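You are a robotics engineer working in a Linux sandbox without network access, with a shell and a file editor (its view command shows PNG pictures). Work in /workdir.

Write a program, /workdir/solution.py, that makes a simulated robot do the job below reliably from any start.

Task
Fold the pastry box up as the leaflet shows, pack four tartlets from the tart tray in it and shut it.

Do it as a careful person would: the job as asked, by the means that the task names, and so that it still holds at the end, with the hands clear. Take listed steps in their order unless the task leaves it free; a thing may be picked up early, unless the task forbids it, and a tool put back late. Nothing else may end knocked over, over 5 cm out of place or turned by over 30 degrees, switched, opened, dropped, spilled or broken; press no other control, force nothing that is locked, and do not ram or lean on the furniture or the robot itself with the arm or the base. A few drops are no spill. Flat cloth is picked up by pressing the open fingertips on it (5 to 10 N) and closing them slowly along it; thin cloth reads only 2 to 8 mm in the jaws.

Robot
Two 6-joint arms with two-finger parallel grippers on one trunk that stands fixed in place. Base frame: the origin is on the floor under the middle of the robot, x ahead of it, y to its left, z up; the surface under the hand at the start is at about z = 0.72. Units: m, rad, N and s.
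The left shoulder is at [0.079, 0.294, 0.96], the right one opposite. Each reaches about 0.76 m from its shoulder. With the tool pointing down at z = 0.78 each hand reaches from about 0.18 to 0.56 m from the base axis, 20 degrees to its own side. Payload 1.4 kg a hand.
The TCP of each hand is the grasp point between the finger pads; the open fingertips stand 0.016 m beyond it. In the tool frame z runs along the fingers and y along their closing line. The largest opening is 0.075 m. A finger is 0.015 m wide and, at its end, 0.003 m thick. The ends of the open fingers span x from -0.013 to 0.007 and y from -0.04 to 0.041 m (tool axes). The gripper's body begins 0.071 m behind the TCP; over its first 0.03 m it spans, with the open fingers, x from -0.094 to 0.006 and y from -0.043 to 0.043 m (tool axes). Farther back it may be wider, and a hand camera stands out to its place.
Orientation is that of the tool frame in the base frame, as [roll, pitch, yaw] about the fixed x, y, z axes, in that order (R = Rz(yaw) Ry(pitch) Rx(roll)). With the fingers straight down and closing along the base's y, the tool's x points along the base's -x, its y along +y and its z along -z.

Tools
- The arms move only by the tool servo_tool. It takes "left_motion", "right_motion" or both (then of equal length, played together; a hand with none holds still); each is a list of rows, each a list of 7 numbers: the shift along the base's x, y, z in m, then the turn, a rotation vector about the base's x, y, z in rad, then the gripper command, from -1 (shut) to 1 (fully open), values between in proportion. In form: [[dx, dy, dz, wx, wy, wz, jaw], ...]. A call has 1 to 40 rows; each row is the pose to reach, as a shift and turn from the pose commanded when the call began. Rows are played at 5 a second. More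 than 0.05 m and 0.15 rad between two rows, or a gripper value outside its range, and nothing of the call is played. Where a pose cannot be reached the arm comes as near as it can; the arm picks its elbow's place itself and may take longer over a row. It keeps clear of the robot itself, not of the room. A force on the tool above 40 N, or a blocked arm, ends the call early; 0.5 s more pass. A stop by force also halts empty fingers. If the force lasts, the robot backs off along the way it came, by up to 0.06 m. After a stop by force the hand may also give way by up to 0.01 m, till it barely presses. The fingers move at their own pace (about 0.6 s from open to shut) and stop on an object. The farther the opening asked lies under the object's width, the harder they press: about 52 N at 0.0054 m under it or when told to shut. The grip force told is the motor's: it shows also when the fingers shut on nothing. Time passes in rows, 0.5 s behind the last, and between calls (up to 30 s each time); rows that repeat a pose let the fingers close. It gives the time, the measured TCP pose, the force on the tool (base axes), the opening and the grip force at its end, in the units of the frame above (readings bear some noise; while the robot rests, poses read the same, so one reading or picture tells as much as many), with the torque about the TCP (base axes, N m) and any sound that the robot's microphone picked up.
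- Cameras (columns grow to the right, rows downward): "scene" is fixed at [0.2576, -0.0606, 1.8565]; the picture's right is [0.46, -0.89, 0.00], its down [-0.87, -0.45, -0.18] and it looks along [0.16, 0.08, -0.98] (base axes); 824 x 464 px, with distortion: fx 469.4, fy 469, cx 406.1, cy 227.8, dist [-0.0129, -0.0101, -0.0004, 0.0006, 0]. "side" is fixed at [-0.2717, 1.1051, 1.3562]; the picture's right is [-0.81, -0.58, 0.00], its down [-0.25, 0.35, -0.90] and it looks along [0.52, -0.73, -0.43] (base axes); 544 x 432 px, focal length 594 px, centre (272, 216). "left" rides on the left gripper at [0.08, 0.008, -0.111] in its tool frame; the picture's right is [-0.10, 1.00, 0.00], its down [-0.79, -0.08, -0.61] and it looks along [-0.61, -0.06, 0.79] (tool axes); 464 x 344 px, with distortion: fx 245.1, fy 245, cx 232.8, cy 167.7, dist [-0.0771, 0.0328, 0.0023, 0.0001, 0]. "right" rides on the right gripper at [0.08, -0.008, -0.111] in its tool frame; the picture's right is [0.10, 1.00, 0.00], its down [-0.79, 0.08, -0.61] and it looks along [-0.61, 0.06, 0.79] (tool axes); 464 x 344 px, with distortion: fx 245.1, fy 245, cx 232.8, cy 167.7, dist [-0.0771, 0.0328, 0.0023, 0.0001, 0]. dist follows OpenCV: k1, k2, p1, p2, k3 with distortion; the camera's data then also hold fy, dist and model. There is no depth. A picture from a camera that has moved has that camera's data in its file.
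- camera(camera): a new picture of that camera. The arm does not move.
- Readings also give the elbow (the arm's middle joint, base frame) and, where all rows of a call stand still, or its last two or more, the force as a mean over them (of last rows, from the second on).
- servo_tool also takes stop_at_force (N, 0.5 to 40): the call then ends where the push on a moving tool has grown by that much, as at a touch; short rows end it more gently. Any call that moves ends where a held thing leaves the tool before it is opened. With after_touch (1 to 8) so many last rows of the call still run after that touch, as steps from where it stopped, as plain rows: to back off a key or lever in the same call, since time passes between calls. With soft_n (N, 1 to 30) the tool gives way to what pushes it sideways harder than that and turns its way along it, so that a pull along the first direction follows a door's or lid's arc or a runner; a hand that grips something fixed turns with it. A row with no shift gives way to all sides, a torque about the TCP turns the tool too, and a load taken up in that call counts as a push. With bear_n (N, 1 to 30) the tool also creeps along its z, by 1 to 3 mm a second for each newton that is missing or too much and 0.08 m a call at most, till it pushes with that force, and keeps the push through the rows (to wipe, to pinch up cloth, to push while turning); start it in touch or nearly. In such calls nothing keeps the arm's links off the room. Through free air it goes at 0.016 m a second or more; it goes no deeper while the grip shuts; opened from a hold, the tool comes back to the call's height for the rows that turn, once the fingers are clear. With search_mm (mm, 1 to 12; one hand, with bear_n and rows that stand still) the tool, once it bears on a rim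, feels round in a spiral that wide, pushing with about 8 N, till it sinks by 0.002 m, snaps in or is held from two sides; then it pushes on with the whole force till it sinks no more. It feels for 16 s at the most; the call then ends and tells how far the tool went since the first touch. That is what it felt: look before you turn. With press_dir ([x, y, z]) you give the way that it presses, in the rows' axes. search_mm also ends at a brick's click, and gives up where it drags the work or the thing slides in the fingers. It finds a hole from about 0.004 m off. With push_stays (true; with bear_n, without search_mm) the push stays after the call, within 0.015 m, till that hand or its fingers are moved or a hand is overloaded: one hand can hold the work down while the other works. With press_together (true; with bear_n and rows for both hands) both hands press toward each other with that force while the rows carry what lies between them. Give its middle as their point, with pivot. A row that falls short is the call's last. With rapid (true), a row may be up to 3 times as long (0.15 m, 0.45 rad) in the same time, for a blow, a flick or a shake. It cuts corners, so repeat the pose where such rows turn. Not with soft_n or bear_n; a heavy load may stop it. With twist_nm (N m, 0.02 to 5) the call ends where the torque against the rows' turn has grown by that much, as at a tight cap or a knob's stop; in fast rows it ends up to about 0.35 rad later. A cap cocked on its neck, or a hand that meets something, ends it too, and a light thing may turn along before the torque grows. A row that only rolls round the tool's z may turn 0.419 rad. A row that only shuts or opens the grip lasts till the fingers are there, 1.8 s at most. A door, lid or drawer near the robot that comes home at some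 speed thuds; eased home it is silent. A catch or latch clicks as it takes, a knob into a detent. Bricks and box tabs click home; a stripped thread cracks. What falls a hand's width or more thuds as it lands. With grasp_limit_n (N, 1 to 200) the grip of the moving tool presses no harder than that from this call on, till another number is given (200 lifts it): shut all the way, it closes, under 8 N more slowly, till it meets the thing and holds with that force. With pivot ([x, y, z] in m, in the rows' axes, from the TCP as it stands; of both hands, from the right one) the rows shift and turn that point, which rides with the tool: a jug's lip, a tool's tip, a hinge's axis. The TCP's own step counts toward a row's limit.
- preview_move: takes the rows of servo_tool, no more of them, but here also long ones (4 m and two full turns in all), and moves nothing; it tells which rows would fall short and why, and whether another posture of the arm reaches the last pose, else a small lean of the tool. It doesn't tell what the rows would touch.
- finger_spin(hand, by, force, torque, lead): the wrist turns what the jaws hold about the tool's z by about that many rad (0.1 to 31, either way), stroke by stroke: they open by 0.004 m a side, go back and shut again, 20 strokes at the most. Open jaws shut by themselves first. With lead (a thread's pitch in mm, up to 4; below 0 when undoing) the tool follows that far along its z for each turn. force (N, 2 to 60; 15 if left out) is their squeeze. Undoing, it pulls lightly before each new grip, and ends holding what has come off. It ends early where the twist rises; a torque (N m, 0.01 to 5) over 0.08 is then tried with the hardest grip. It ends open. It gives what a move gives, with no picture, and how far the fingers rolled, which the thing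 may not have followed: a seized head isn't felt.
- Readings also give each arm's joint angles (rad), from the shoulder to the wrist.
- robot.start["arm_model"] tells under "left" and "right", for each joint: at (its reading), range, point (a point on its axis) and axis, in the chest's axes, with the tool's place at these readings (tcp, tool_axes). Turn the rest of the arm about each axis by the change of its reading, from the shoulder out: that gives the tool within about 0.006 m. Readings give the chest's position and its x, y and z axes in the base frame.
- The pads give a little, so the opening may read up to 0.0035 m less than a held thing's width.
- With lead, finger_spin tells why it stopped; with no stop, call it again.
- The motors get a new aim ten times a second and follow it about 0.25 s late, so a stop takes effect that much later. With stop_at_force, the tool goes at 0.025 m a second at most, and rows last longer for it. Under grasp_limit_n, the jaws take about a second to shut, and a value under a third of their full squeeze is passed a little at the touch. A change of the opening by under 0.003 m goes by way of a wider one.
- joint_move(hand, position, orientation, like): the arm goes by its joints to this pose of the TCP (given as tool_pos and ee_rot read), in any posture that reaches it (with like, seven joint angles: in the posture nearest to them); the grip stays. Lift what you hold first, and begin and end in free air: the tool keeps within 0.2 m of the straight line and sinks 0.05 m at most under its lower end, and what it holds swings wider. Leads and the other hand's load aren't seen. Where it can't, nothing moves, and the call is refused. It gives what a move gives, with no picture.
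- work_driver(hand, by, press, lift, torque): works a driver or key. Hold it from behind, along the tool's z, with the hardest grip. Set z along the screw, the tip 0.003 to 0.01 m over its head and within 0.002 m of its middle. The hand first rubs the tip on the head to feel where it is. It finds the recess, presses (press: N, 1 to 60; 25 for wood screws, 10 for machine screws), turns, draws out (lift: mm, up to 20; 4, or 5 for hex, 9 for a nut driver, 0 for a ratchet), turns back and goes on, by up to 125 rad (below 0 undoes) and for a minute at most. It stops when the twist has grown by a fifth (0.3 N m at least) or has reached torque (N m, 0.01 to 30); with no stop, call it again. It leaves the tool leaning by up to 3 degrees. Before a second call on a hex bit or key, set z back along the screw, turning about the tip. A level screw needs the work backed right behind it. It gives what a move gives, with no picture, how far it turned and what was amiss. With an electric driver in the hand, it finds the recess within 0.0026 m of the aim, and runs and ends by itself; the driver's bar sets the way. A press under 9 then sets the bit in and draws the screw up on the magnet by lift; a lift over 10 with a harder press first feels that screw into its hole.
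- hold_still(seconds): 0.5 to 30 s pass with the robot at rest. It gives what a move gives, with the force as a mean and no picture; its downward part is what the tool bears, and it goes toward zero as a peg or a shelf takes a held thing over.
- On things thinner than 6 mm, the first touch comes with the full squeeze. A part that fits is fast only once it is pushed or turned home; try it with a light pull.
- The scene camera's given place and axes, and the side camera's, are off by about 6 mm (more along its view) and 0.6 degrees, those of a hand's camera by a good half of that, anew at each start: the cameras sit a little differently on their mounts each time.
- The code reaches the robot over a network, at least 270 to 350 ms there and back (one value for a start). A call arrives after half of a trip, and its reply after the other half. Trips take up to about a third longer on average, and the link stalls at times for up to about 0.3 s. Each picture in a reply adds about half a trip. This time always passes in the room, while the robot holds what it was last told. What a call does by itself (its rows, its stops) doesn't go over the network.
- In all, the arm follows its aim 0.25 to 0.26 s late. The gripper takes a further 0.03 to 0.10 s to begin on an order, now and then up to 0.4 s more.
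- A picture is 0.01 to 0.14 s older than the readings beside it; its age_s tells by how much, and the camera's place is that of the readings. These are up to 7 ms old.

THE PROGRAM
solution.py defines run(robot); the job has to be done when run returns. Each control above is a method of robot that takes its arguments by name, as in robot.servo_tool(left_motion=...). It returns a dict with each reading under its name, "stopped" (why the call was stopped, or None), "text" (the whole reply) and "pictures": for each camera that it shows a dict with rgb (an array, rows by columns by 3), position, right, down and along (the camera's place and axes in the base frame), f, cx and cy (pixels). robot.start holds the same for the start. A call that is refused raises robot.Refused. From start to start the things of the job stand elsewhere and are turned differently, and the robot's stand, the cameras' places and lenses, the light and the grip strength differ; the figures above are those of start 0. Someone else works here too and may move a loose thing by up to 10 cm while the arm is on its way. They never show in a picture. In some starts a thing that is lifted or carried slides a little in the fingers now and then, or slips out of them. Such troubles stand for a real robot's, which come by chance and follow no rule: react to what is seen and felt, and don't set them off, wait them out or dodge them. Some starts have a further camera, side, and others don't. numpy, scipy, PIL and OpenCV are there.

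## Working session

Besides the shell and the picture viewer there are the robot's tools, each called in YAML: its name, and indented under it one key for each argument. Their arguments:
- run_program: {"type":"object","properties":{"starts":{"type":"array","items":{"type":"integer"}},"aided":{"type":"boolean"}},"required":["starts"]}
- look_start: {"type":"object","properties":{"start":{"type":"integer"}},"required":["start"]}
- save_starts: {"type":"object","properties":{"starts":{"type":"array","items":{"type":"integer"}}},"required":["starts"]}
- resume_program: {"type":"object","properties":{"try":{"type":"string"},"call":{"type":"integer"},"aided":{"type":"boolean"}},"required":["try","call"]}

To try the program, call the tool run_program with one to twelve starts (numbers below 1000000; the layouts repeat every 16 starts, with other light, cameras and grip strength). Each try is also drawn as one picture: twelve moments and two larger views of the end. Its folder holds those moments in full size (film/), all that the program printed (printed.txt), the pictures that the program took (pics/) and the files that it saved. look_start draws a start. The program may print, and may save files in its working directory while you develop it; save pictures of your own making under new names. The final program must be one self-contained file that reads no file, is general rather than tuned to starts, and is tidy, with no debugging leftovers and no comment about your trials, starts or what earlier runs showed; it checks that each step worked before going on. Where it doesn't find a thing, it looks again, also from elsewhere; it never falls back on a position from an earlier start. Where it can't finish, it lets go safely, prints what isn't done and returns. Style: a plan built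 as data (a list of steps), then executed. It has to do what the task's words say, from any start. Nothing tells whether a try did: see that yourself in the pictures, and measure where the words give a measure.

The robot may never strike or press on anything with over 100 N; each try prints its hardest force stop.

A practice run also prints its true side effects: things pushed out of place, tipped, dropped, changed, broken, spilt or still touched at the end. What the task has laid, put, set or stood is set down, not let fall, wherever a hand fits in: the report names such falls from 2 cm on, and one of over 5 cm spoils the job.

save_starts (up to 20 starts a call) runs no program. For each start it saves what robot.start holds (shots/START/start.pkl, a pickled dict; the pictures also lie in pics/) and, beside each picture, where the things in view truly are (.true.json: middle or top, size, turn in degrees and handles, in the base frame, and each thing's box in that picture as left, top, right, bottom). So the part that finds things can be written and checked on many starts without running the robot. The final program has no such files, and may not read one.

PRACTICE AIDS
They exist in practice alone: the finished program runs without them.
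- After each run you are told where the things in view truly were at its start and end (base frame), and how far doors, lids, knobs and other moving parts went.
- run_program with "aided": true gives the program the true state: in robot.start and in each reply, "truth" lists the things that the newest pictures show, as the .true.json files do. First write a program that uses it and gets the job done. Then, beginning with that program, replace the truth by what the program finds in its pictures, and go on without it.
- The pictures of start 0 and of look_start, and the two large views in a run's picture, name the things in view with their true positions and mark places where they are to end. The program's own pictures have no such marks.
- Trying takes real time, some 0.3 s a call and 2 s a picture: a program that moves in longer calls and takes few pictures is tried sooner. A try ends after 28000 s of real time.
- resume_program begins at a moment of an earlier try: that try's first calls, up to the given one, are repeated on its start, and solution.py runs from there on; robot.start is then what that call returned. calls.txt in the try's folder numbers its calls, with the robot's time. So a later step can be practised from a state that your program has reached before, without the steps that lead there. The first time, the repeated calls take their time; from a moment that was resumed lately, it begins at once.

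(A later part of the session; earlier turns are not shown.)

run_program:
  starts: [138,139,140,141,142,143,144,145,146,147]
  aided: false

```text
start 138: the program ran to its end; ended at 1339 s after 564 calls; force stops 0; side effects: none; picture: runs/112_start138/film.png
truly, at the start (base frame, m): pastry box middle [0.467, 0.17, 0.721], turned -21.0 degrees; tartlet middle [0.509, -0.157, 0.733], turned -117.0 degrees; pastry box inside top [0.468, 0.171, 0.723], turned -21.0 degrees; tartlet middle [0.454, -0.104, 0.733], turned -140.0 degrees; tartlet middle [0.607, -0.273, 0.733], turned -71.0 degrees; tartlet middle [0.552, -0.22, 0.733], turned -94.0 degrees; pastry box left front ear middle [0.336, 0.106, 0.721], turned to 0.0 degrees (shut 90.0, open 0.0); pump valve middle [0.37, -0.507, 0.73], turned -90.0 degrees; pastry box front wall middle [0.43, 0.071, 0.721], turned to -0.0 degrees (shut 90.0, open 0.0); pastry box wall top middle [0.422, 0.051, 0.721], turned to 0.0 degrees (shut 90.0, open 0.0); pastry box left side middle [0.374, 0.205, 0.721], turned to 0.0 degrees (shut 90.0, open 0.0); pastry box inner wall middle [0.414, 0.031, 0.721], turned to 0.0 degrees (shut 90.0, open 0.0); seal ring middle [0.445, -0.582, 0.724], turned -90.0 degrees; seal ring middle [0.445, -0.507, 0.724], turned -90.0 degrees; push bar middle [0.352, -0.75, 0.732], turned -90.0 degrees; pump barrel middle [0.53, -0.507, 0.755], turned -90.0 degrees
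truly, at the end (base frame, m): pastry box middle [0.391, 0.061, 0.721], turned -1.0 degrees; tartlet middle [0.43, 0.102, 0.732], turned -37.0 degrees; pastry box inside top [0.391, 0.063, 0.723], turned -1.0 degrees; tartlet middle [0.364, 0.1, 0.732], turned -61.0 degrees; tartlet middle [0.425, 0.032, 0.732], turned 2.0 degrees; tartlet middle [0.36, 0.031, 0.732], turned -115.0 degrees; pump valve middle [0.37, -0.507, 0.73], turned -90.0 degrees; seal ring middle [0.445, -0.507, 0.724], turned -90.0 degrees; seal ring middle [0.445, -0.582, 0.724], turned -90.0 degrees; hopper lid middle [0.46, -0.407, 0.736], turned -90.0 degrees; push bar middle [0.352, -0.75, 0.732], turned -90.0 degrees; pump barrel middle [0.53, -0.507, 0.755], turned -90.0 degrees; dishcloth middle [0.415, 0.752, 0.725]; piston middle [0.605, -0.507, 0.769], turned -90.0 degrees; piston middle [0.605, -0.582, 0.769], turned -90.0 degrees; jam filler base middle [0.509, -0.75, 0.753], turned -90.0 degrees
truly, parts that move: pastry box left front ear turns from 90 (shut) to 0 (open) degrees: 0 at the start, -3.1 to 145.4 on the way, 89.5 at the end; pastry box front wall turns from 90 (shut) to 0 (open) degrees: -0 at the start, -0 to 92.5 on the way, 89.2 at the end; pastry box wall top turns from 90 (shut) to 0 (open) degrees: 0 at the start, 0 to 98.1 on the way, 82.3 at the end; pastry box left side turns from 90 (shut) to 0 (open) degrees: 0 at the start, -0.2 to 136.6 on the way, 89.6 at the end; pastry box inner wall turns from 90 (shut) to 0 (open) degrees: 0 at the start, 0 to 110.3 on the way, 96.5 at the end; pastry box left lid wing turns from 90 (shut) to 0 (open) degrees: 0 at the start, 0 to 148.9 on the way, 87.8 at the end; pastry box left back ear turns from 90 (shut)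 to 0 (open) degrees: 0 at the start, -2.8 to 139.9 on the way, 89.6 at the end; pastry box right side turns from 90 (shut) to 0 (open) degrees: 0 at the start, -0.1 to 150.4 on the way, 91.2 at the end
Try 1 to roll the inner wall over the ears and lock it failed: the tabs did not click.
Try 1 to raise the back wall failed: the fold did not stay.

start 139: the program ran to its end; ended at 1397 s after 632 calls; force stops 1, the hardest at 40 N; side effects: none; picture: runs/112_start139/film.png
truly, at the start (base frame, m): pastry box middle [0.33, 0.072, 0.721], turned 11.0 degrees; tartlet middle [0.473, -0.216, 0.733], turned 132.0 degrees; pastry box inside top [0.329, 0.074, 0.723], turned 11.0 degrees; tartlet middle [0.423, -0.273, 0.733], turned 155.0 degrees; tartlet middle [0.31, -0.375, 0.733], turned -159.0 degrees; tartlet middle [0.361, -0.318, 0.733], turned 178.0 degrees; pastry box left side middle [0.231, 0.053, 0.721], turned to 0.0 degrees (shut 90.0, open 0.0); pastry box left front ear middle [0.251, -0.051, 0.721], turned to 0.0 degrees (shut 90.0, open 0.0); pastry box front wall middle [0.349, -0.031, 0.721], turned to -0.0 degrees (shut 90.0, open 0.0); pastry box wall top middle [0.353, -0.053, 0.721], turned to 0.0 degrees (shut 90.0, open 0.0); hopper lid middle [0.36, -0.507, 0.736], turned -90.0 degrees; tart tray middle [0.392, -0.296, 0.724], turned 132.0 degrees; pastry box inner wall middle [0.357, -0.074, 0.721], turned to 0.0 degrees (shut 90.0, open 0.0); pastry box left back ear middle [0.212, 0.156, 0.721], turned to 0.0 degrees (shut 90.0, open 0.0); pastry box back wall middle [0.31, 0.175, 0.721], turned to -0.0 degrees (shut 90.0, open 0.0); pastry box right side middle [0.428, 0.091, 0.721], turned to 0.0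 degrees (shut 90.0, open 0.0)
truly, at the end (base frame, m): pastry box middle [0.384, 0.163, 0.721], turned -15.0 degrees; tartlet middle [0.473, -0.216, 0.733], turned 132.0 degrees; pastry box inside top [0.385, 0.165, 0.723], turned -15.0 degrees; tartlet middle [0.423, -0.273, 0.733], turned 155.0 degrees; tartlet middle [0.31, -0.375, 0.733], turned -159.0 degrees; tartlet middle [0.361, -0.318, 0.733], turned 178.0 degrees; pump valve middle [0.27, -0.607, 0.73], turned -90.0 degrees; dishcloth middle [0.315, 0.652, 0.725]; hopper lid middle [0.36, -0.507, 0.736], turned -90.0 degrees; seal ring middle [0.345, -0.607, 0.724], turned -90.0 degrees; pastry box left lid wing middle [0.351, 0.387, 0.722], turned to 0.4 degrees (shut 90.0, open 0.0); pump barrel middle [0.43, -0.607, 0.755], turned -90.0 degrees; seal ring middle [0.345, -0.682, 0.724], turned -90.0 degrees; pastry box lid flap middle [0.463, 0.453, 0.722], turned to 0.0 degrees (shut 90.0, open 0.0); pastry box lid middle [0.438, 0.361, 0.722], turned to -0.5 degrees (shut 90.0, open 0.0); pastry box left back ear middle [0.346, 0.264, 0.742], turned to 77.6 degrees (shut 90.0, open 0.0)
truly, parts that move: pastry box left side turns from 90 (shut) to 0 (open) degrees: 0 at the start, -0.3 to 138.9 on the way, 82.3 at the end; pastry box left front ear turns from 90 (shut) to 0 (open) degrees: 0 at the start, -6.6 to 151.7 on the way, 82.2 at the end; pastry box front wall turns from 90 (shut) to 0 (open) degrees: -0 at the start, -0 to 99.9 on the way, 57.1 at the end; pastry box wall top turns from 90 (shut) to 0 (open) degrees: 0 at the start, -0.8 to 97.8 on the way, 27.2 at the end; pastry box inner wall turns from 90 (shut) to 0 (open) degrees: 0 at the start, 0 to 126.2 on the way, 70.7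 at the end; pastry box left back ear turns from 90 (shut) to 0 (open) degrees: 0 at the start, -7.5 to 150.8 on the way, 77.6 at the end; pastry box back wall turns from 90 (shut) to 0 (open) degrees: -0 at the start, -1.5 to 5 on the way, 0.4 at the end; pastry box right side turns from 90 (shut) to 0 (open) degrees: 0 at the start, -1.4 to 145.5 on the way, 86.5 at the end
Try 1 to roll the inner wall over the ears and lock it failed: the tabs did not click.
Try 2 to roll the inner wall over the ears and lock it failed: the tabs did not click.
Try 3 to roll the inner wall over the ears and lock it failed: the tabs did not click.
Try 4 to roll the inner wall over the ears and lock it failed: the tabs did not click.
Try 5 to roll the inner wall over the ears and lock it failed: the tabs did not click.
Try 6 to roll the inner wall over the ears and lock it failed: the tabs did not click.
Try 7 to roll the inner wall over the ears and lock it failed: the tabs did not click.
Could not roll the inner wall over the ears and lock it: the tabs did not click. Not done: roll the inner wall over the ears and lock it; raise the back wall; raise the lid; fold the right wing in; fold the left wing in; fold the lid's flap in; bring the box to the tray; pack four tartlets; shut the lid.

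start 140: the program ran to its end; ended at 1312 s after 549 calls; force stops 0; side effects: none; picture: runs/112_start140/film.png
truly, at the start (base frame, m): pastry box middle [0.453, 0.164, 0.721], turned -11.0 degrees; tartlet middle [0.394, -0.118, 0.733], turned -97.0 degrees; pastry box inside top [0.453, 0.165, 0.723], turned -11.0 degrees; tartlet middle [0.622, -0.139, 0.733], turned -28.0 degrees; tartlet middle [0.545, -0.137, 0.733], turned -51.0 degrees; tartlet middle [0.471, -0.12, 0.733], turned -74.0 degrees; tart tray middle [0.508, -0.129, 0.724], turned -97.0 degrees; pastry box left front ear middle [0.334, 0.079, 0.721], turned to 0.0 degrees (shut 90.0, open 0.0); hopper lid middle [0.41, -0.407, 0.736], turned -90.0 degrees; pastry box left side middle [0.354, 0.183, 0.721], turned to 0.0 degrees (shut 90.0, open 0.0); pastry box inner wall middle [0.423, 0.018, 0.721], turned to 0.0 degrees (shut 90.0, open 0.0); pastry box wall top middle [0.428, 0.039, 0.721], turned to 0.0 degrees (shut 90.0, open 0.0); pastry box front wall middle [0.432, 0.06, 0.721], turned to -0.0 degrees (shut 90.0, open 0.0); pastry box left back ear middle [0.375, 0.286, 0.721], turned to 0.0 degrees (shut 90.0, open 0.0); pump valve middle [0.32, -0.507, 0.73], turned -90.0 degrees; seal ring middle [0.395, -0.507, 0.724], turned -90.0 degrees
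truly, at the end (base frame, m): pastry box middle [0.381, 0.059, 0.721], turned 1.0 degrees; tartlet middle [0.416, 0.104, 0.732], turned 6.0 degrees; pastry box inside top [0.381, 0.061, 0.723], turned 1.0 degrees; tartlet middle [0.349, 0.099, 0.732], turned -44.0 degrees; tartlet middle [0.414, 0.032, 0.732], turned 37.0 degrees; tartlet middle [0.35, 0.028, 0.732], turned -90.0 degrees; pump valve middle [0.32, -0.507, 0.73], turned -90.0 degrees; seal ring middle [0.395, -0.507, 0.724], turned -90.0 degrees; seal ring middle [0.395, -0.582, 0.724], turned -90.0 degrees; hopper lid middle [0.41, -0.407, 0.736], turned -90.0 degrees; pump barrel middle [0.48, -0.507, 0.755], turned -90.0 degrees; push bar middle [0.302, -0.75, 0.732], turned -90.0 degrees; dishcloth middle [0.365, 0.752, 0.725]; piston middle [0.555, -0.507, 0.769], turned -90.0 degrees; piston middle [0.555, -0.582, 0.769], turned -90.0 degrees; jam filler base middle [0.459, -0.75, 0.753], turned -90.0 degrees
truly, parts that move: pastry box left front ear turns from 90 (shut) to 0 (open) degrees: 0 at the start, -4.2 to 152.6 on the way, 89.5 at the end; pastry box left side turns from 90 (shut) to 0 (open) degrees: 0 at the start, -0.2 to 137.4 on the way, 89.5 at the end; pastry box inner wall turns from 90 (shut) to 0 (open) degrees: 0 at the start, 0 to 109.8 on the way, 98.3 at the end; pastry box wall top turns from 90 (shut) to 0 (open) degrees: 0 at the start, 0 to 98 on the way, 80.5 at the end; pastry box front wall turns from 90 (shut) to 0 (open) degrees: -0 at the start, -0 to 92.8 on the way, 89.3 at the end; pastry box left back ear turns from 90 (shut) to 0 (open) degrees: 0 at the start, -4.3 to 162.2 on the way, 89.9 at the end; pastry box left lid wing turns from 90 (shut)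 to 0 (open) degrees: 0 at the start, 0 to 148.2 on the way, 87.9 at the end; pastry box lid flap turns from 90 (shut) to 0 (open) degrees: 0 at the start, -7.5 to 105.1 on the way, 83.2 at the end
Try 1 to fold the right back ear in failed: the fold did not stay.
Try 1 to roll the inner wall over the ears and lock it failed: the tabs did not click.

start 141: the program ran to its end; ended at 1313 s after 579 calls; force stops 0; side effects: none; picture: runs/112_start141/film.png
truly, at the start (base frame, m): pastry box middle [0.431, 0.116, 0.721], turned -174.0 degrees; tartlet middle [0.642, -0.248, 0.733], turned -40.0 degrees; pastry box inside top [0.431, 0.114, 0.723], turned -174.0 degrees; tartlet middle [0.49, -0.259, 0.733], turned -86.0 degrees; tartlet middle [0.717, -0.235, 0.733], turned -17.0 degrees; tartlet middle [0.566, -0.246, 0.733], turned -63.0 degrees; pastry box right side middle [0.332, 0.106, 0.721], turned to 0.0 degrees (shut 90.0, open 0.0); pastry box right back ear middle [0.342, 0.002, 0.721], turned to 0.0 degrees (shut 90.0, open 0.0); pastry box right front ear middle [0.321, 0.211, 0.721], turned to 0.0 degrees (shut 90.0, open 0.0); pastry box back wall middle [0.442, 0.011, 0.721], turned to -0.0 degrees (shut 90.0, open 0.0); pastry box front wall middle [0.421, 0.221, 0.721], turned to -0.0 degrees (shut 90.0, open 0.0); pastry box wall top middle [0.418, 0.242, 0.721], turned to 0.0 degrees (shut 90.0, open 0.0); pump valve middle [0.32, -0.607, 0.73], turned -90.0 degrees; pastry box right lid wing middle [0.362, -0.1, 0.721], turned to 0.0 degrees (shut 90.0, open 0.0); pastry box inner wall middle [0.416, 0.264, 0.721], turned to 0.0 degrees (shut 90.0, open 0.0); pastry box left side middle [0.531, 0.126, 0.721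], turned to 0.0 degrees (shut 90.0, open 0.0)
truly, at the end (base frame, m): pastry box middle [0.377, 0.05, 0.721], turned -2.0 degrees; tartlet middle [0.411, 0.085, 0.732], turned 39.0 degrees; pastry box inside top [0.377, 0.051, 0.723], turned -2.0 degrees; tartlet middle [0.349, 0.087, 0.732], turned -22.0 degrees; tartlet middle [0.409, 0.016, 0.732], turned 63.0 degrees; tartlet middle [0.345, 0.019, 0.732], turned -43.0 degrees; pump valve middle [0.32, -0.607, 0.73], turned -90.0 degrees; hopper lid middle [0.41, -0.507, 0.736], turned -90.0 degrees; seal ring middle [0.395, -0.607, 0.724], turned -90.0 degrees; dishcloth middle [0.365, 0.652, 0.725]; seal ring middle [0.395, -0.682, 0.724], turned -90.0 degrees; pump barrel middle [0.48, -0.607, 0.755], turned -90.0 degrees; piston middle [0.555, -0.607, 0.769], turned -90.0 degrees; piston middle [0.555, -0.682, 0.769], turned -90.0 degrees; push bar middle [0.302, -0.85, 0.732], turned -90.0 degrees; cocoa bowl middle [0.382, 0.84, 0.747], turned -90.0 degrees
truly, parts that move: pastry box right side turns from 90 (shut) to 0 (open) degrees: 0 at the start, -1.9 to 147.7 on the way, 91 at the end; pastry box right back ear turns from 90 (shut) to 0 (open) degrees: 0 at the start, -30.1 to 156.8 on the way, 89.2 at the end; pastry box right front ear turns from 90 (shut) to 0 (open) degrees: 0 at the start, -27.8 to 150.2 on the way, 89.5 at the end; pastry box back wall turns from 90 (shut) to 0 (open) degrees: -0 at the start, -17.5 to 90.7 on the way, 85.9 at the end; pastry box front wall turns from 90 (shut) to 0 (open) degrees: -0 at the start, -0 to 92.7 on the way, 89.2 at the end; pastry box wall top turns from 90 (shut) to 0 (open) degrees: 0 at the start, 0 to 104.5 on the way, 88.3 at the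 end; pastry box right lid wing turns from 90 (shut) to 0 (open) degrees: 0 at the start, -0.6 to 150 on the way, 89.3 at the end; pastry box inner wall turns from 90 (shut) to 0 (open) degrees: 0 at the start, 0 to 109.6 on the way, 90.6 at the end
Try 1 to set the right side upright failed: the fold did not stay.
Try 1 to fold the left wing in failed: the card is not in the fingers.

start 142: the program ran to its end; ended at 1304 s after 560 calls; force stops 0; side effects: none; picture: runs/112_start142/film.png
truly, at the start (base frame, m): pastry box middle [0.455, 0.301, 0.721], turned 19.0 degrees; tartlet middle [0.521, -0.086, 0.733], turned -94.0 degrees; pastry box inside top [0.454, 0.303, 0.723], turned 19.0 degrees; tartlet middle [0.657, -0.154, 0.733], turned -48.0 degrees; tartlet middle [0.586, -0.127, 0.733], turned -71.0 degrees; tartlet middle [0.45, -0.059, 0.733], turned -117.0 degrees; pump valve middle [0.37, -0.457, 0.73], turned -90.0 degrees; seal ring middle [0.445, -0.457, 0.724], turned -90.0 degrees; pastry box left front ear middle [0.395, 0.168, 0.721], turned to 0.0 degrees (shut 90.0, open 0.0); seal ring middle [0.445, -0.532, 0.724], turned -90.0 degrees; hopper lid middle [0.46, -0.357, 0.736], turned -90.0 degrees; pastry box left side middle [0.36, 0.269, 0.721], turned to 0.0 degrees (shut 90.0, open 0.0); pump barrel middle [0.53, -0.457, 0.755], turned -90.0 degrees; pastry box front wall middle [0.489, 0.202, 0.721], turned to -0.0 degrees (shut 90.0, open 0.0); pastry box wall top middle [0.496, 0.181, 0.721], turned to 0.0 degrees (shut 90.0, open 0.0); pastry box inner wall middle [0.503, 0.161, 0.721], turned to 0.0 degrees (shut 90.0, open 0.0)
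truly, at the end (base frame, m): pastry box middle [0.363, 0.105, 0.721], turned 1.0 degrees; tartlet middle [0.396, 0.143, 0.732], turned -21.0 degrees; pastry box inside top [0.363, 0.107, 0.723], turned 1.0 degrees; tartlet middle [0.332, 0.14, 0.732], turned -57.0 degrees; tartlet middle [0.398, 0.076, 0.732], turned -67.0 degrees; tartlet middle [0.331, 0.073, 0.732], turned -106.0 degrees; pump valve middle [0.37, -0.457, 0.73], turned -90.0 degrees; seal ring middle [0.445, -0.532, 0.724], turned -90.0 degrees; push bar middle [0.352, -0.7, 0.732], turned -90.0 degrees; seal ring middle [0.445, -0.457, 0.724], turned -90.0 degrees; hopper lid middle [0.46, -0.357, 0.736], turned -90.0 degrees; pump barrel middle [0.53, -0.457, 0.755], turned -90.0 degrees; jam filler base middle [0.509, -0.7, 0.753], turned -90.0 degrees; pastry box left back ear middle [0.301, 0.187, 0.74], turned to 89.5 degrees (shut 90.0, open 0.0); dishcloth middle [0.415, 0.802, 0.725]; pastry box back wall middle [0.361, 0.193, 0.74], turned to 86.1 degrees (shut 90.0, open 0.0)
truly, parts that move: pastry box left front ear turns from 90 (shut) to 0 (open) degrees: 0 at the start, -3.4 to 150.9 on the way, 89.4 at the end; pastry box left side turns from 90 (shut) to 0 (open) degrees: 0 at the start, -1.1 to 136.8 on the way, 89.4 at the end; pastry box front wall turns from 90 (shut) to 0 (open) degrees: -0 at the start, -0 to 92.2 on the way, 89.2 at the end; pastry box wall top turns from 90 (shut) to 0 (open) degrees: 0 at the start, 0 to 98.1 on the way, 82.2 at the end; pastry box inner wall turns from 90 (shut) to 0 (open) degrees: 0 at the start, 0 to 110.5 on the way, 96.6 at the end; pastry box left lid wing turns from 90 (shut) to 0 (open) degrees: 0 at the start, 0 to 149.3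 on the way, 88.2 at the end; pastry box lid flap turns from 90 (shut) to 0 (open) degrees: 0 at the start, -6.5 to 105.2 on the way, 83.5 at the end; pastry box lid turns from 90 (shut) to 0 (open) degrees: 0 at the start, -1 to 95.7 on the way, 95.7 at the end
Try 1 to fold the left back ear in failed: the fold did not stay.
Try 1 to roll the inner wall over the ears and lock it failed: the tabs did not click.
Try 1 to raise the back wall failed: the box is not where it was.

start 143: the program ran to its end; ended at 1132 s after 490 calls; force stops 1, the hardest at 40 N; side effects: none; picture: runs/112_start143/film.png
truly, at the start (base frame, m): pastry box middle [0.449, 0.165, 0.721], turned -23.0 degrees; tartlet middle [0.537, -0.273, 0.733], turned -54.0 degrees; pastry box inside top [0.45, 0.166, 0.723], turned -23.0 degrees; tartlet middle [0.464, -0.252, 0.733], turned -77.0 degrees; tartlet middle [0.387, -0.247, 0.733], turned -100.0 degrees; tartlet middle [0.613, -0.278, 0.733], turned -31.0 degrees; pastry box left front ear middle [0.316, 0.105, 0.721], turned to 0.0 degrees (shut 90.0, open 0.0); pastry box wall top middle [0.4, 0.047, 0.721], turned to 0.0 degrees (shut 90.0, open 0.0); pastry box front wall middle [0.409, 0.067, 0.721], turned to -0.0 degrees (shut 90.0, open 0.0); pastry box inner wall middle [0.392, 0.027, 0.721], turned to 0.0 degrees (shut 90.0, open 0.0); pastry box left side middle [0.357, 0.203, 0.721], turned to 0.0 degrees (shut 90.0, open 0.0); pastry box right front ear middle [0.501, 0.028, 0.721], turned to 0.0 degrees (shut 90.0, open 0.0); pastry box right side middle [0.542, 0.126, 0.721], turned to 0.0 degrees (shut 90.0, open 0.0); pastry box left back ear middle [0.397, 0.299, 0.721], turned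 to 0.0 degrees (shut 90.0, open 0.0); pastry box back wall middle [0.49, 0.262, 0.721], turned to -0.0 degrees (shut 90.0, open 0.0); tart tray middle [0.5, -0.262, 0.724], turned -100.0 degrees
truly, at the end (base frame, m): pastry box middle [0.388, 0.055, 0.721], turned -3.0 degrees; tartlet middle [0.424, 0.093, 0.732], turned 0.0 degrees; pastry box inside top [0.388, 0.056, 0.723], turned -3.0 degrees; tartlet middle [0.359, 0.093, 0.732], turned -33.0 degrees; tartlet middle [0.418, 0.023, 0.732], turned 50.0 degrees; tartlet middle [0.356, 0.028, 0.732], turned -74.0 degrees; pump valve middle [0.37, -0.607, 0.73], turned -90.0 degrees; dishcloth middle [0.415, 0.652, 0.725]; hopper lid middle [0.46, -0.507, 0.736], turned -90.0 degrees; seal ring middle [0.445, -0.607, 0.724], turned -90.0 degrees; seal ring middle [0.445, -0.682, 0.724], turned -90.0 degrees; pump barrel middle [0.53, -0.607, 0.755], turned -90.0 degrees; push bar middle [0.352, -0.85, 0.732], turned -90.0 degrees; cocoa bowl middle [0.432, 0.84, 0.747], turned -90.0 degrees; piston middle [0.605, -0.607, 0.769], turned -90.0 degrees; tart tray middle [0.5, -0.262, 0.724], turned -100.0 degrees
truly, parts that move: pastry box left front ear turns from 90 (shut) to 0 (open) degrees: 0 at the start, -3.2 to 145.3 on the way, 89.4 at the end; pastry box wall top turns from 90 (shut) to 0 (open) degrees: 0 at the start, 0 to 113.8 on the way, 88.3 at the end; pastry box front wall turns from 90 (shut) to 0 (open) degrees: -0 at the start, -0 to 92.3 on the way, 89.2 at the end; pastry box inner wall turns from 90 (shut) to 0 (open) degrees: 0 at the start, 0 to 109.9 on the way, 90.6 at the end; pastry box left side turns from 90 (shut) to 0 (open) degrees: 0 at the start, -0.3 to 136.7 on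 the way, 89.5 at the end; pastry box right front ear turns from 90 (shut) to 0 (open) degrees: 0 at the start, -24.9 to 148.5 on the way, 89.4 at the end; pastry box right side turns from 90 (shut) to 0 (open) degrees: 0 at the start, -0.3 to 146.6 on the way, 89.5 at the end; pastry box left back ear turns from 90 (shut) to 0 (open) degrees: 0 at the start, -3.1 to 155.7 on the way, 89.5 at the end

start 144: the program ran to its end; ended at 1181 s after 498 calls; force stops 0; side effects: none; picture: runs/112_start144/film.png
truly, at the start (base frame, m): pastry box middle [0.398, 0.245, 0.721], turned 11.0 degrees; tartlet middle [0.358, -0.016, 0.733], turned -123.0 degrees; pastry box inside top [0.397, 0.246, 0.723], turned 11.0 degrees; tartlet middle [0.554, -0.133, 0.733], turned -54.0 degrees; tartlet middle [0.427, -0.051, 0.733], turned -100.0 degrees; tartlet middle [0.486, -0.098, 0.733], turned -77.0 degrees; pastry box left front ear middle [0.32, 0.122, 0.721], turned to 0.0 degrees (shut 90.0, open 0.0); pastry box left side middle [0.299, 0.226, 0.721], turned to 0.0 degrees (shut 90.0, open 0.0); pastry box front wall middle [0.418, 0.141, 0.721], turned to -0.0 degrees (shut 90.0, open 0.0); pastry box wall top middle [0.422, 0.12, 0.721], turned to 0.0 degrees (shut 90.0, open 0.0); pastry box inner wall middle [0.426, 0.099, 0.721], turned to 0.0 degrees (shut 90.0, open 0.0); tart tray middle [0.456, -0.074, 0.724], turned -123.0 degrees; pastry box left back ear middle [0.28, 0.328, 0.721], turned to 0.0 degrees (shut 90.0, open 0.0); hopper lid middle [0.41, -0.307, 0.736], turned -90.0 degrees; pastry box right front ear middle [0.516, 0.16, 0.721], turned to 0.0 degrees (shut 90.0, open 0.0); pastry box back wall middle [0.378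, 0.348, 0.721], turned to -0.0 degrees (shut 90.0, open 0.0)
truly, at the end (base frame, m): pastry box middle [0.35, 0.149, 0.721], turned 0.0 degrees; tartlet middle [0.386, 0.192, 0.732], turned -29.0 degrees; pastry box inside top [0.35, 0.151, 0.723], turned 0.0 degrees; tartlet middle [0.322, 0.191, 0.732], turned -53.0 degrees; tartlet middle [0.384, 0.12, 0.732], turned -65.0 degrees; tartlet middle [0.317, 0.12, 0.732], turned -122.0 degrees; pump valve middle [0.32, -0.407, 0.73], turned -90.0 degrees; push bar middle [0.302, -0.65, 0.732], turned -90.0 degrees; seal ring middle [0.395, -0.482, 0.724], turned -90.0 degrees; seal ring middle [0.395, -0.407, 0.724], turned -90.0 degrees; pump barrel middle [0.48, -0.407, 0.755], turned -90.0 degrees; jam filler base middle [0.459, -0.65, 0.753], turned -90.0 degrees; hopper lid middle [0.41, -0.307, 0.736], turned -90.0 degrees; piston middle [0.555, -0.482, 0.769], turned -90.0 degrees; pastry box left back ear middle [0.29, 0.232, 0.74], turned to 89.8 degrees (shut 90.0, open 0.0); pastry box back wall middle [0.35, 0.237, 0.74], turned to 86.3 degrees (shut 90.0, open 0.0)
truly, parts that move: pastry box left front ear turns from 90 (shut) to 0 (open) degrees: 0 at the start, -6 to 119.6 on the way, 89.4 at the end; pastry box left side turns from 90 (shut) to 0 (open) degrees: 0 at the start, -0.6 to 138.5 on the way, 89.6 at the end; pastry box front wall turns from 90 (shut) to 0 (open) degrees: -0 at the start, -0 to 93.8 on the way, 89.2 at the end; pastry box wall top turns from 90 (shut) to 0 (open) degrees: 0 at the start, 0 to 118.9 on the way, 84.2 at the end; pastry box inner wall turns from 90 (shut) to 0 (open) degrees: 0 at the start, 0 to 109.3 on the way, 94.7 at the end; pastry box left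 back ear turns from 90 (shut) to 0 (open) degrees: 0 at the start, -6.6 to 164.1 on the way, 89.8 at the end; pastry box right front ear turns from 90 (shut) to 0 (open) degrees: 0 at the start, -22.3 to 149 on the way, 89.5 at the end; pastry box back wall turns from 90 (shut) to 0 (open) degrees: -0 at the start, -7.2 to 90.7 on the way, 86.3 at the end

start 145: the program ran to its end; ended at 1395 s after 642 calls; force stops 1, the hardest at 40 N; side effects: none; picture: runs/112_start145/film.png
truly, at the start (base frame, m): pastry box middle [0.283, 0.138, 0.721], turned 21.0 degrees; tartlet middle [0.472, -0.081, 0.733], turned -27.0 degrees; pastry box inside top [0.282, 0.14, 0.723], turned 21.0 degrees; tartlet middle [0.542, -0.051, 0.733], turned -4.0 degrees; tartlet middle [0.326, -0.127, 0.733], turned -73.0 degrees; tartlet middle [0.397, -0.096, 0.733], turned -50.0 degrees; pastry box right side middle [0.377, 0.174, 0.721], turned to 0.0 degrees (shut 90.0, open 0.0); pastry box right front ear middle [0.414, 0.074, 0.721], turned to 0.0 degrees (shut 90.0, open 0.0); pastry box right back ear middle [0.339, 0.271, 0.721], turned to 0.0 degrees (shut 90.0, open 0.0); pastry box front wall middle [0.32, 0.04, 0.721], turned to -0.0 degrees (shut 90.0, open 0.0); pastry box back wall middle [0.246, 0.237, 0.721], turned to -0.0 degrees (shut 90.0, open 0.0); pastry box wall top middle [0.328, 0.019, 0.721], turned to 0.0 degrees (shut 90.0, open 0.0); pastry box inner wall middle [0.336, -0.001, 0.721], turned to 0.0 degrees (shut 90.0, open 0.0); pastry box left side middle [0.189, 0.103, 0.721], turned to 0.0 degrees (shut 90.0, open 0.0); pastry box left front ear middle [0.227, 0.004, 0.721], turned to 0.0 degrees (shut 90.0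, open 0.0); tart tray middle [0.434, -0.089, 0.724], turned -73.0 degrees
truly, at the end (base frame, m): pastry box middle [0.391, 0.046, 0.721], turned -1.0 degrees; tartlet middle [0.425, 0.081, 0.732], turned 1.0 degrees; pastry box inside top [0.391, 0.048, 0.723], turned -1.0 degrees; tartlet middle [0.362, 0.082, 0.732], turned -32.0 degrees; tartlet middle [0.428, 0.013, 0.732], turned -39.0 degrees; seal ring middle [0.295, -0.532, 0.724], turned -90.0 degrees; pump valve middle [0.22, -0.457, 0.73], turned -90.0 degrees; seal ring middle [0.295, -0.457, 0.724], turned -90.0 degrees; pump barrel middle [0.38, -0.457, 0.755], turned -90.0 degrees; hopper lid middle [0.31, -0.357, 0.736], turned -90.0 degrees; push bar middle [0.202, -0.7, 0.732], turned -90.0 degrees; piston middle [0.455, -0.532, 0.769], turned -90.0 degrees; piston middle [0.455, -0.457, 0.769], turned -90.0 degrees; jam filler base middle [0.359, -0.7, 0.753], turned -90.0 degrees; dishcloth middle [0.265, 0.802, 0.725]
truly, parts that move: pastry box right side turns from 90 (shut) to 0 (open) degrees: 0 at the start, -2.8 to 146.5 on the way, 92 at the end; pastry box right front ear turns from 90 (shut) to 0 (open) degrees: 0 at the start, -24.6 to 143.5 on the way, 89.5 at the end; pastry box right back ear turns from 90 (shut) to 0 (open) degrees: 0 at the start, -26.2 to 156 on the way, 89.3 at the end; pastry box front wall turns from 90 (shut) to 0 (open) degrees: -0 at the start, -0 to 93.2 on the way, 89.3 at the end; pastry box back wall turns from 90 (shut) to 0 (open) degrees: -0 at the start, -2.3 to 90.7 on the way, 85.5 at the end; pastry box wall top turns from 90 (shut) to 0 (open) degrees: 0 at the start, 0 to 98.4 on the way, 81.5 at the end; pastry box inner wall turns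 from 90 (shut) to 0 (open) degrees: 0 at the start, 0 to 111.6 on the way, 97.3 at the end; pastry box left side turns from 90 (shut) to 0 (open) degrees: 0 at the start, -0.2 to 138.9 on the way, 91.5 at the end
Try 1 to roll the inner wall over the ears and lock it failed: the tabs did not click.
Try 1 to shut the lid failed: the box does not look shut.

start 146: the program ran to its end; ended at 1166 s after 508 calls; force stops 0; side effects: none; picture: runs/112_start146/film.png
truly, at the start (base frame, m): pastry box middle [0.46, 0.165, 0.721], turned -7.0 degrees; tartlet middle [0.564, -0.1, 0.733], turned 74.0 degrees; pastry box inside top [0.46, 0.167, 0.723], turned -7.0 degrees; tartlet middle [0.418, -0.059, 0.733], turned 120.0 degrees; tartlet middle [0.489, -0.087, 0.733], turned 97.0 degrees; tartlet middle [0.342, -0.047, 0.733], turned 143.0 degrees; tart tray middle [0.453, -0.073, 0.724], turned 74.0 degrees; pastry box left side middle [0.361, 0.177, 0.721], turned to 0.0 degrees (shut 90.0, open 0.0); pastry box left back ear middle [0.373, 0.281, 0.721], turned to 0.0 degrees (shut 90.0, open 0.0); pastry box left front ear middle [0.348, 0.072, 0.721], turned to 0.0 degrees (shut 90.0, open 0.0); pastry box inner wall middle [0.442, 0.018, 0.721], turned to 0.0 degrees (shut 90.0, open 0.0); pastry box back wall middle [0.473, 0.27, 0.721], turned to -0.0 degrees (shut 90.0, open 0.0); pastry box wall top middle [0.445, 0.039, 0.721], turned to 0.0 degrees (shut 90.0, open 0.0); pastry box front wall middle [0.448, 0.061, 0.721], turned to -0.0 degrees (shut 90.0, open 0.0); hopper lid middle [0.41, -0.357, 0.736], turned -90.0 degrees; pastry box left lid wing middle [0.394, 0.383, 0.721], turned to 0.0 degrees (shut 90.0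, open 0.0)
truly, at the end (base frame, m): pastry box middle [0.356, 0.103, 0.721], turned -2.0 degrees; tartlet middle [0.391, 0.141, 0.732], turned 94.0 degrees; pastry box inside top [0.356, 0.105, 0.723], turned -2.0 degrees; tartlet middle [0.327, 0.14, 0.732], turned 103.0 degrees; tartlet middle [0.39, 0.072, 0.732], turned 139.0 degrees; tartlet middle [0.321, 0.07, 0.732], turned 146.0 degrees; pump valve middle [0.32, -0.457, 0.73], turned -90.0 degrees; seal ring middle [0.395, -0.532, 0.724], turned -90.0 degrees; seal ring middle [0.395, -0.457, 0.724], turned -90.0 degrees; push bar middle [0.302, -0.7, 0.732], turned -90.0 degrees; pump barrel middle [0.48, -0.457, 0.755], turned -90.0 degrees; hopper lid middle [0.41, -0.357, 0.736], turned -90.0 degrees; jam filler base middle [0.459, -0.7, 0.753], turned -90.0 degrees; piston middle [0.555, -0.532, 0.769], turned -90.0 degrees; piston middle [0.555, -0.457, 0.769], turned -90.0 degrees; dishcloth middle [0.365, 0.802, 0.725]
truly, parts that move: pastry box left side turns from 90 (shut) to 0 (open) degrees: 0 at the start, -0.6 to 136.5 on the way, 89.6 at the end; pastry box left back ear turns from 90 (shut) to 0 (open) degrees: 0 at the start, -2.6 to 154.6 on the way, 89.3 at the end; pastry box left front ear turns from 90 (shut) to 0 (open) degrees: 0 at the start, -2.9 to 152.8 on the way, 89.4 at the end; pastry box inner wall turns from 90 (shut) to 0 (open) degrees: 0 at the start, -2.8 to 108.6 on the way, 90.6 at the end; pastry box back wall turns from 90 (shut) to 0 (open) degrees: -0 at the start, -5.7 to 90.7 on the way, 86.2 at the end; pastry box wall top turns from 90 (shut) to 0 (open) degrees: 0 at the start, 0 to 112.8 on the way, 88.3 at the end; pastry box front wall turns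 from 90 (shut) to 0 (open) degrees: -0 at the start, -0 to 92.9 on the way, 89.2 at the end; pastry box left lid wing turns from 90 (shut) to 0 (open) degrees: 0 at the start, 0 to 148.5 on the way, 87.3 at the end

start 147: the program ran to its end; ended at 1308 s after 558 calls; force stops 0; side effects: none; picture: runs/112_start147/film.png
truly, at the start (base frame, m): pastry box middle [0.447, 0.081, 0.721], turned 16.0 degrees; tartlet middle [0.523, -0.269, 0.733], turned -94.0 degrees; pastry box inside top [0.446, 0.083, 0.723], turned 16.0 degrees; tartlet middle [0.658, -0.338, 0.733], turned -48.0 degrees; tartlet middle [0.451, -0.241, 0.733], turned -117.0 degrees; tartlet middle [0.587, -0.31, 0.733], turned -71.0 degrees; pastry box left side middle [0.35, 0.054, 0.721], turned to 0.0 degrees (shut 90.0, open 0.0); pastry box left back ear middle [0.323, 0.155, 0.721], turned to 0.0 degrees (shut 90.0, open 0.0); pastry box left front ear middle [0.379, -0.048, 0.721], turned to 0.0 degrees (shut 90.0, open 0.0); pastry box back wall middle [0.418, 0.182, 0.721], turned to -0.0 degrees (shut 90.0, open 0.0); pastry box front wall middle [0.475, -0.02, 0.721], turned to -0.0 degrees (shut 90.0, open 0.0); pastry box wall top middle [0.481, -0.041, 0.721], turned to 0.0 degrees (shut 90.0, open 0.0); tart tray middle [0.555, -0.29, 0.724], turned -117.0 degrees; pastry box left lid wing middle [0.303, 0.257, 0.721], turned to 0.0 degrees (shut 90.0, open 0.0); pastry box inner wall middle [0.487, -0.062, 0.721], turned to 0.0 degrees (shut 90.0, open 0.0); hopper lid middle [0.46, -0.507, 0.736], turned -90.0 degrees
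truly, at the end (base frame, m): pastry box middle [0.392, 0.05, 0.721], turned -1.0 degrees; tartlet middle [0.43, 0.09, 0.732], turned 2.0 degrees; pastry box inside top [0.392, 0.051, 0.723], turned -1.0 degrees; tartlet middle [0.361, 0.086, 0.732], turned -48.0 degrees; tartlet middle [0.428, 0.016, 0.732], turned -56.0 degrees; tartlet middle [0.357, 0.016, 0.732], turned -77.0 degrees; pump valve middle [0.37, -0.607, 0.73], turned -90.0 degrees; seal ring middle [0.445, -0.607, 0.724], turned -90.0 degrees; hopper lid middle [0.46, -0.507, 0.736], turned -90.0 degrees; seal ring middle [0.445, -0.682, 0.724], turned -90.0 degrees; pump barrel middle [0.53, -0.607, 0.755], turned -90.0 degrees; push bar middle [0.352, -0.85, 0.732], turned -90.0 degrees; pastry box left back ear middle [0.333, 0.134, 0.74], turned to 89.6 degrees (shut 90.0, open 0.0); piston middle [0.605, -0.607, 0.769], turned -90.0 degrees; pastry box back wall middle [0.394, 0.137, 0.74], turned to 86.2 degrees (shut 90.0, open 0.0)
truly, parts that move: pastry box left side turns from 90 (shut) to 0 (open) degrees: 0 at the start, -1.1 to 136.1 on the way, 89.3 at the end; pastry box left back ear turns from 90 (shut) to 0 (open) degrees: 0 at the start, -1.6 to 155.5 on the way, 89.6 at the end; pastry box left front ear turns from 90 (shut) to 0 (open) degrees: 0 at the start, -2.6 to 144.9 on the way, 89.4 at the end; pastry box back wall turns from 90 (shut) to 0 (open) degrees: -0 at the start, -5 to 90.7 on the way, 86.2 at the end; pastry box front wall turns from 90 (shut) to 0 (open) degrees: -0 at the start, -0 to 92.8 on the way, 89.2 at the end; pastry box wall top turns from 90 (shut) to 0 (open) degrees: 0 at the start, 0 to 114.8 on the way, 84.8 at the end; pastry box left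 lid wing turns from 90 (shut) to 0 (open) degrees: 0 at the start, 0 to 147.8 on the way, 87.7 at the end; pastry box inner wall turns from 90 (shut) to 0 (open) degrees: 0 at the start, 0 to 110.4 on the way, 94.1 at the end
Try 1 to raise the right side failed: the box is not where it was.
Try 1 to fold the left back ear in failed: the fold did not stay.
```

```bash
cd /workdir; cat > /tmp/m.py <<'E'
import glob,cv2,numpy as np
def load(f,tag):
    im=cv2.imread(f); im=(255*np.clip(im/np.percentile(im,99.5),0,1)**0.8).astype(np.uint8); im=cv2.resize(im,(348,258),interpolation=cv2.INTER_AREA); cv2.putText(im,tag,(3,16),0,0.6,(0,255,255),2); return im
ims=[load(sorted(glob.glob(f'runs/112_start{s}/pics/*_right.png'))[-1],str(s)) for s in range(138,148)]
ims+=[load(sorted(glob.glob(f'runs/111_start{s}/pics/*_right.png'))[-1],str(s)) for s in range(128,138)]
cv2.imwrite('v/a.png',np.vstack([np.hstack(ims[i:i+5]) for i in range(0,20,5)]))
fs=sorted(f for f in glob.glob('runs/112_start145/pics/*.png'))[-20:]
ims=[load(f,f.split('/')[-1][:5]) for f in fs]
cv2.imwrite('v/b.png',np.vstack([np.hstack(ims[i:i+5]) for i in range(0,20,5)]))
E
python3 /tmp/m.py; cat runs/112_start145/printed.txt; grep -c "DEV\|dbg\|truth" solution.py; cmp solution.py runs/112_start145/solution.py 2>&1; ls runs/112_start145
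```

```text
Try 1 to roll the inner wall over the ears and lock it failed: the tabs did not click.
Try 1 to shut the lid failed: the box does not look shut.
0
calls.txt
film
film.png
pics
printed.txt
solution.py
```

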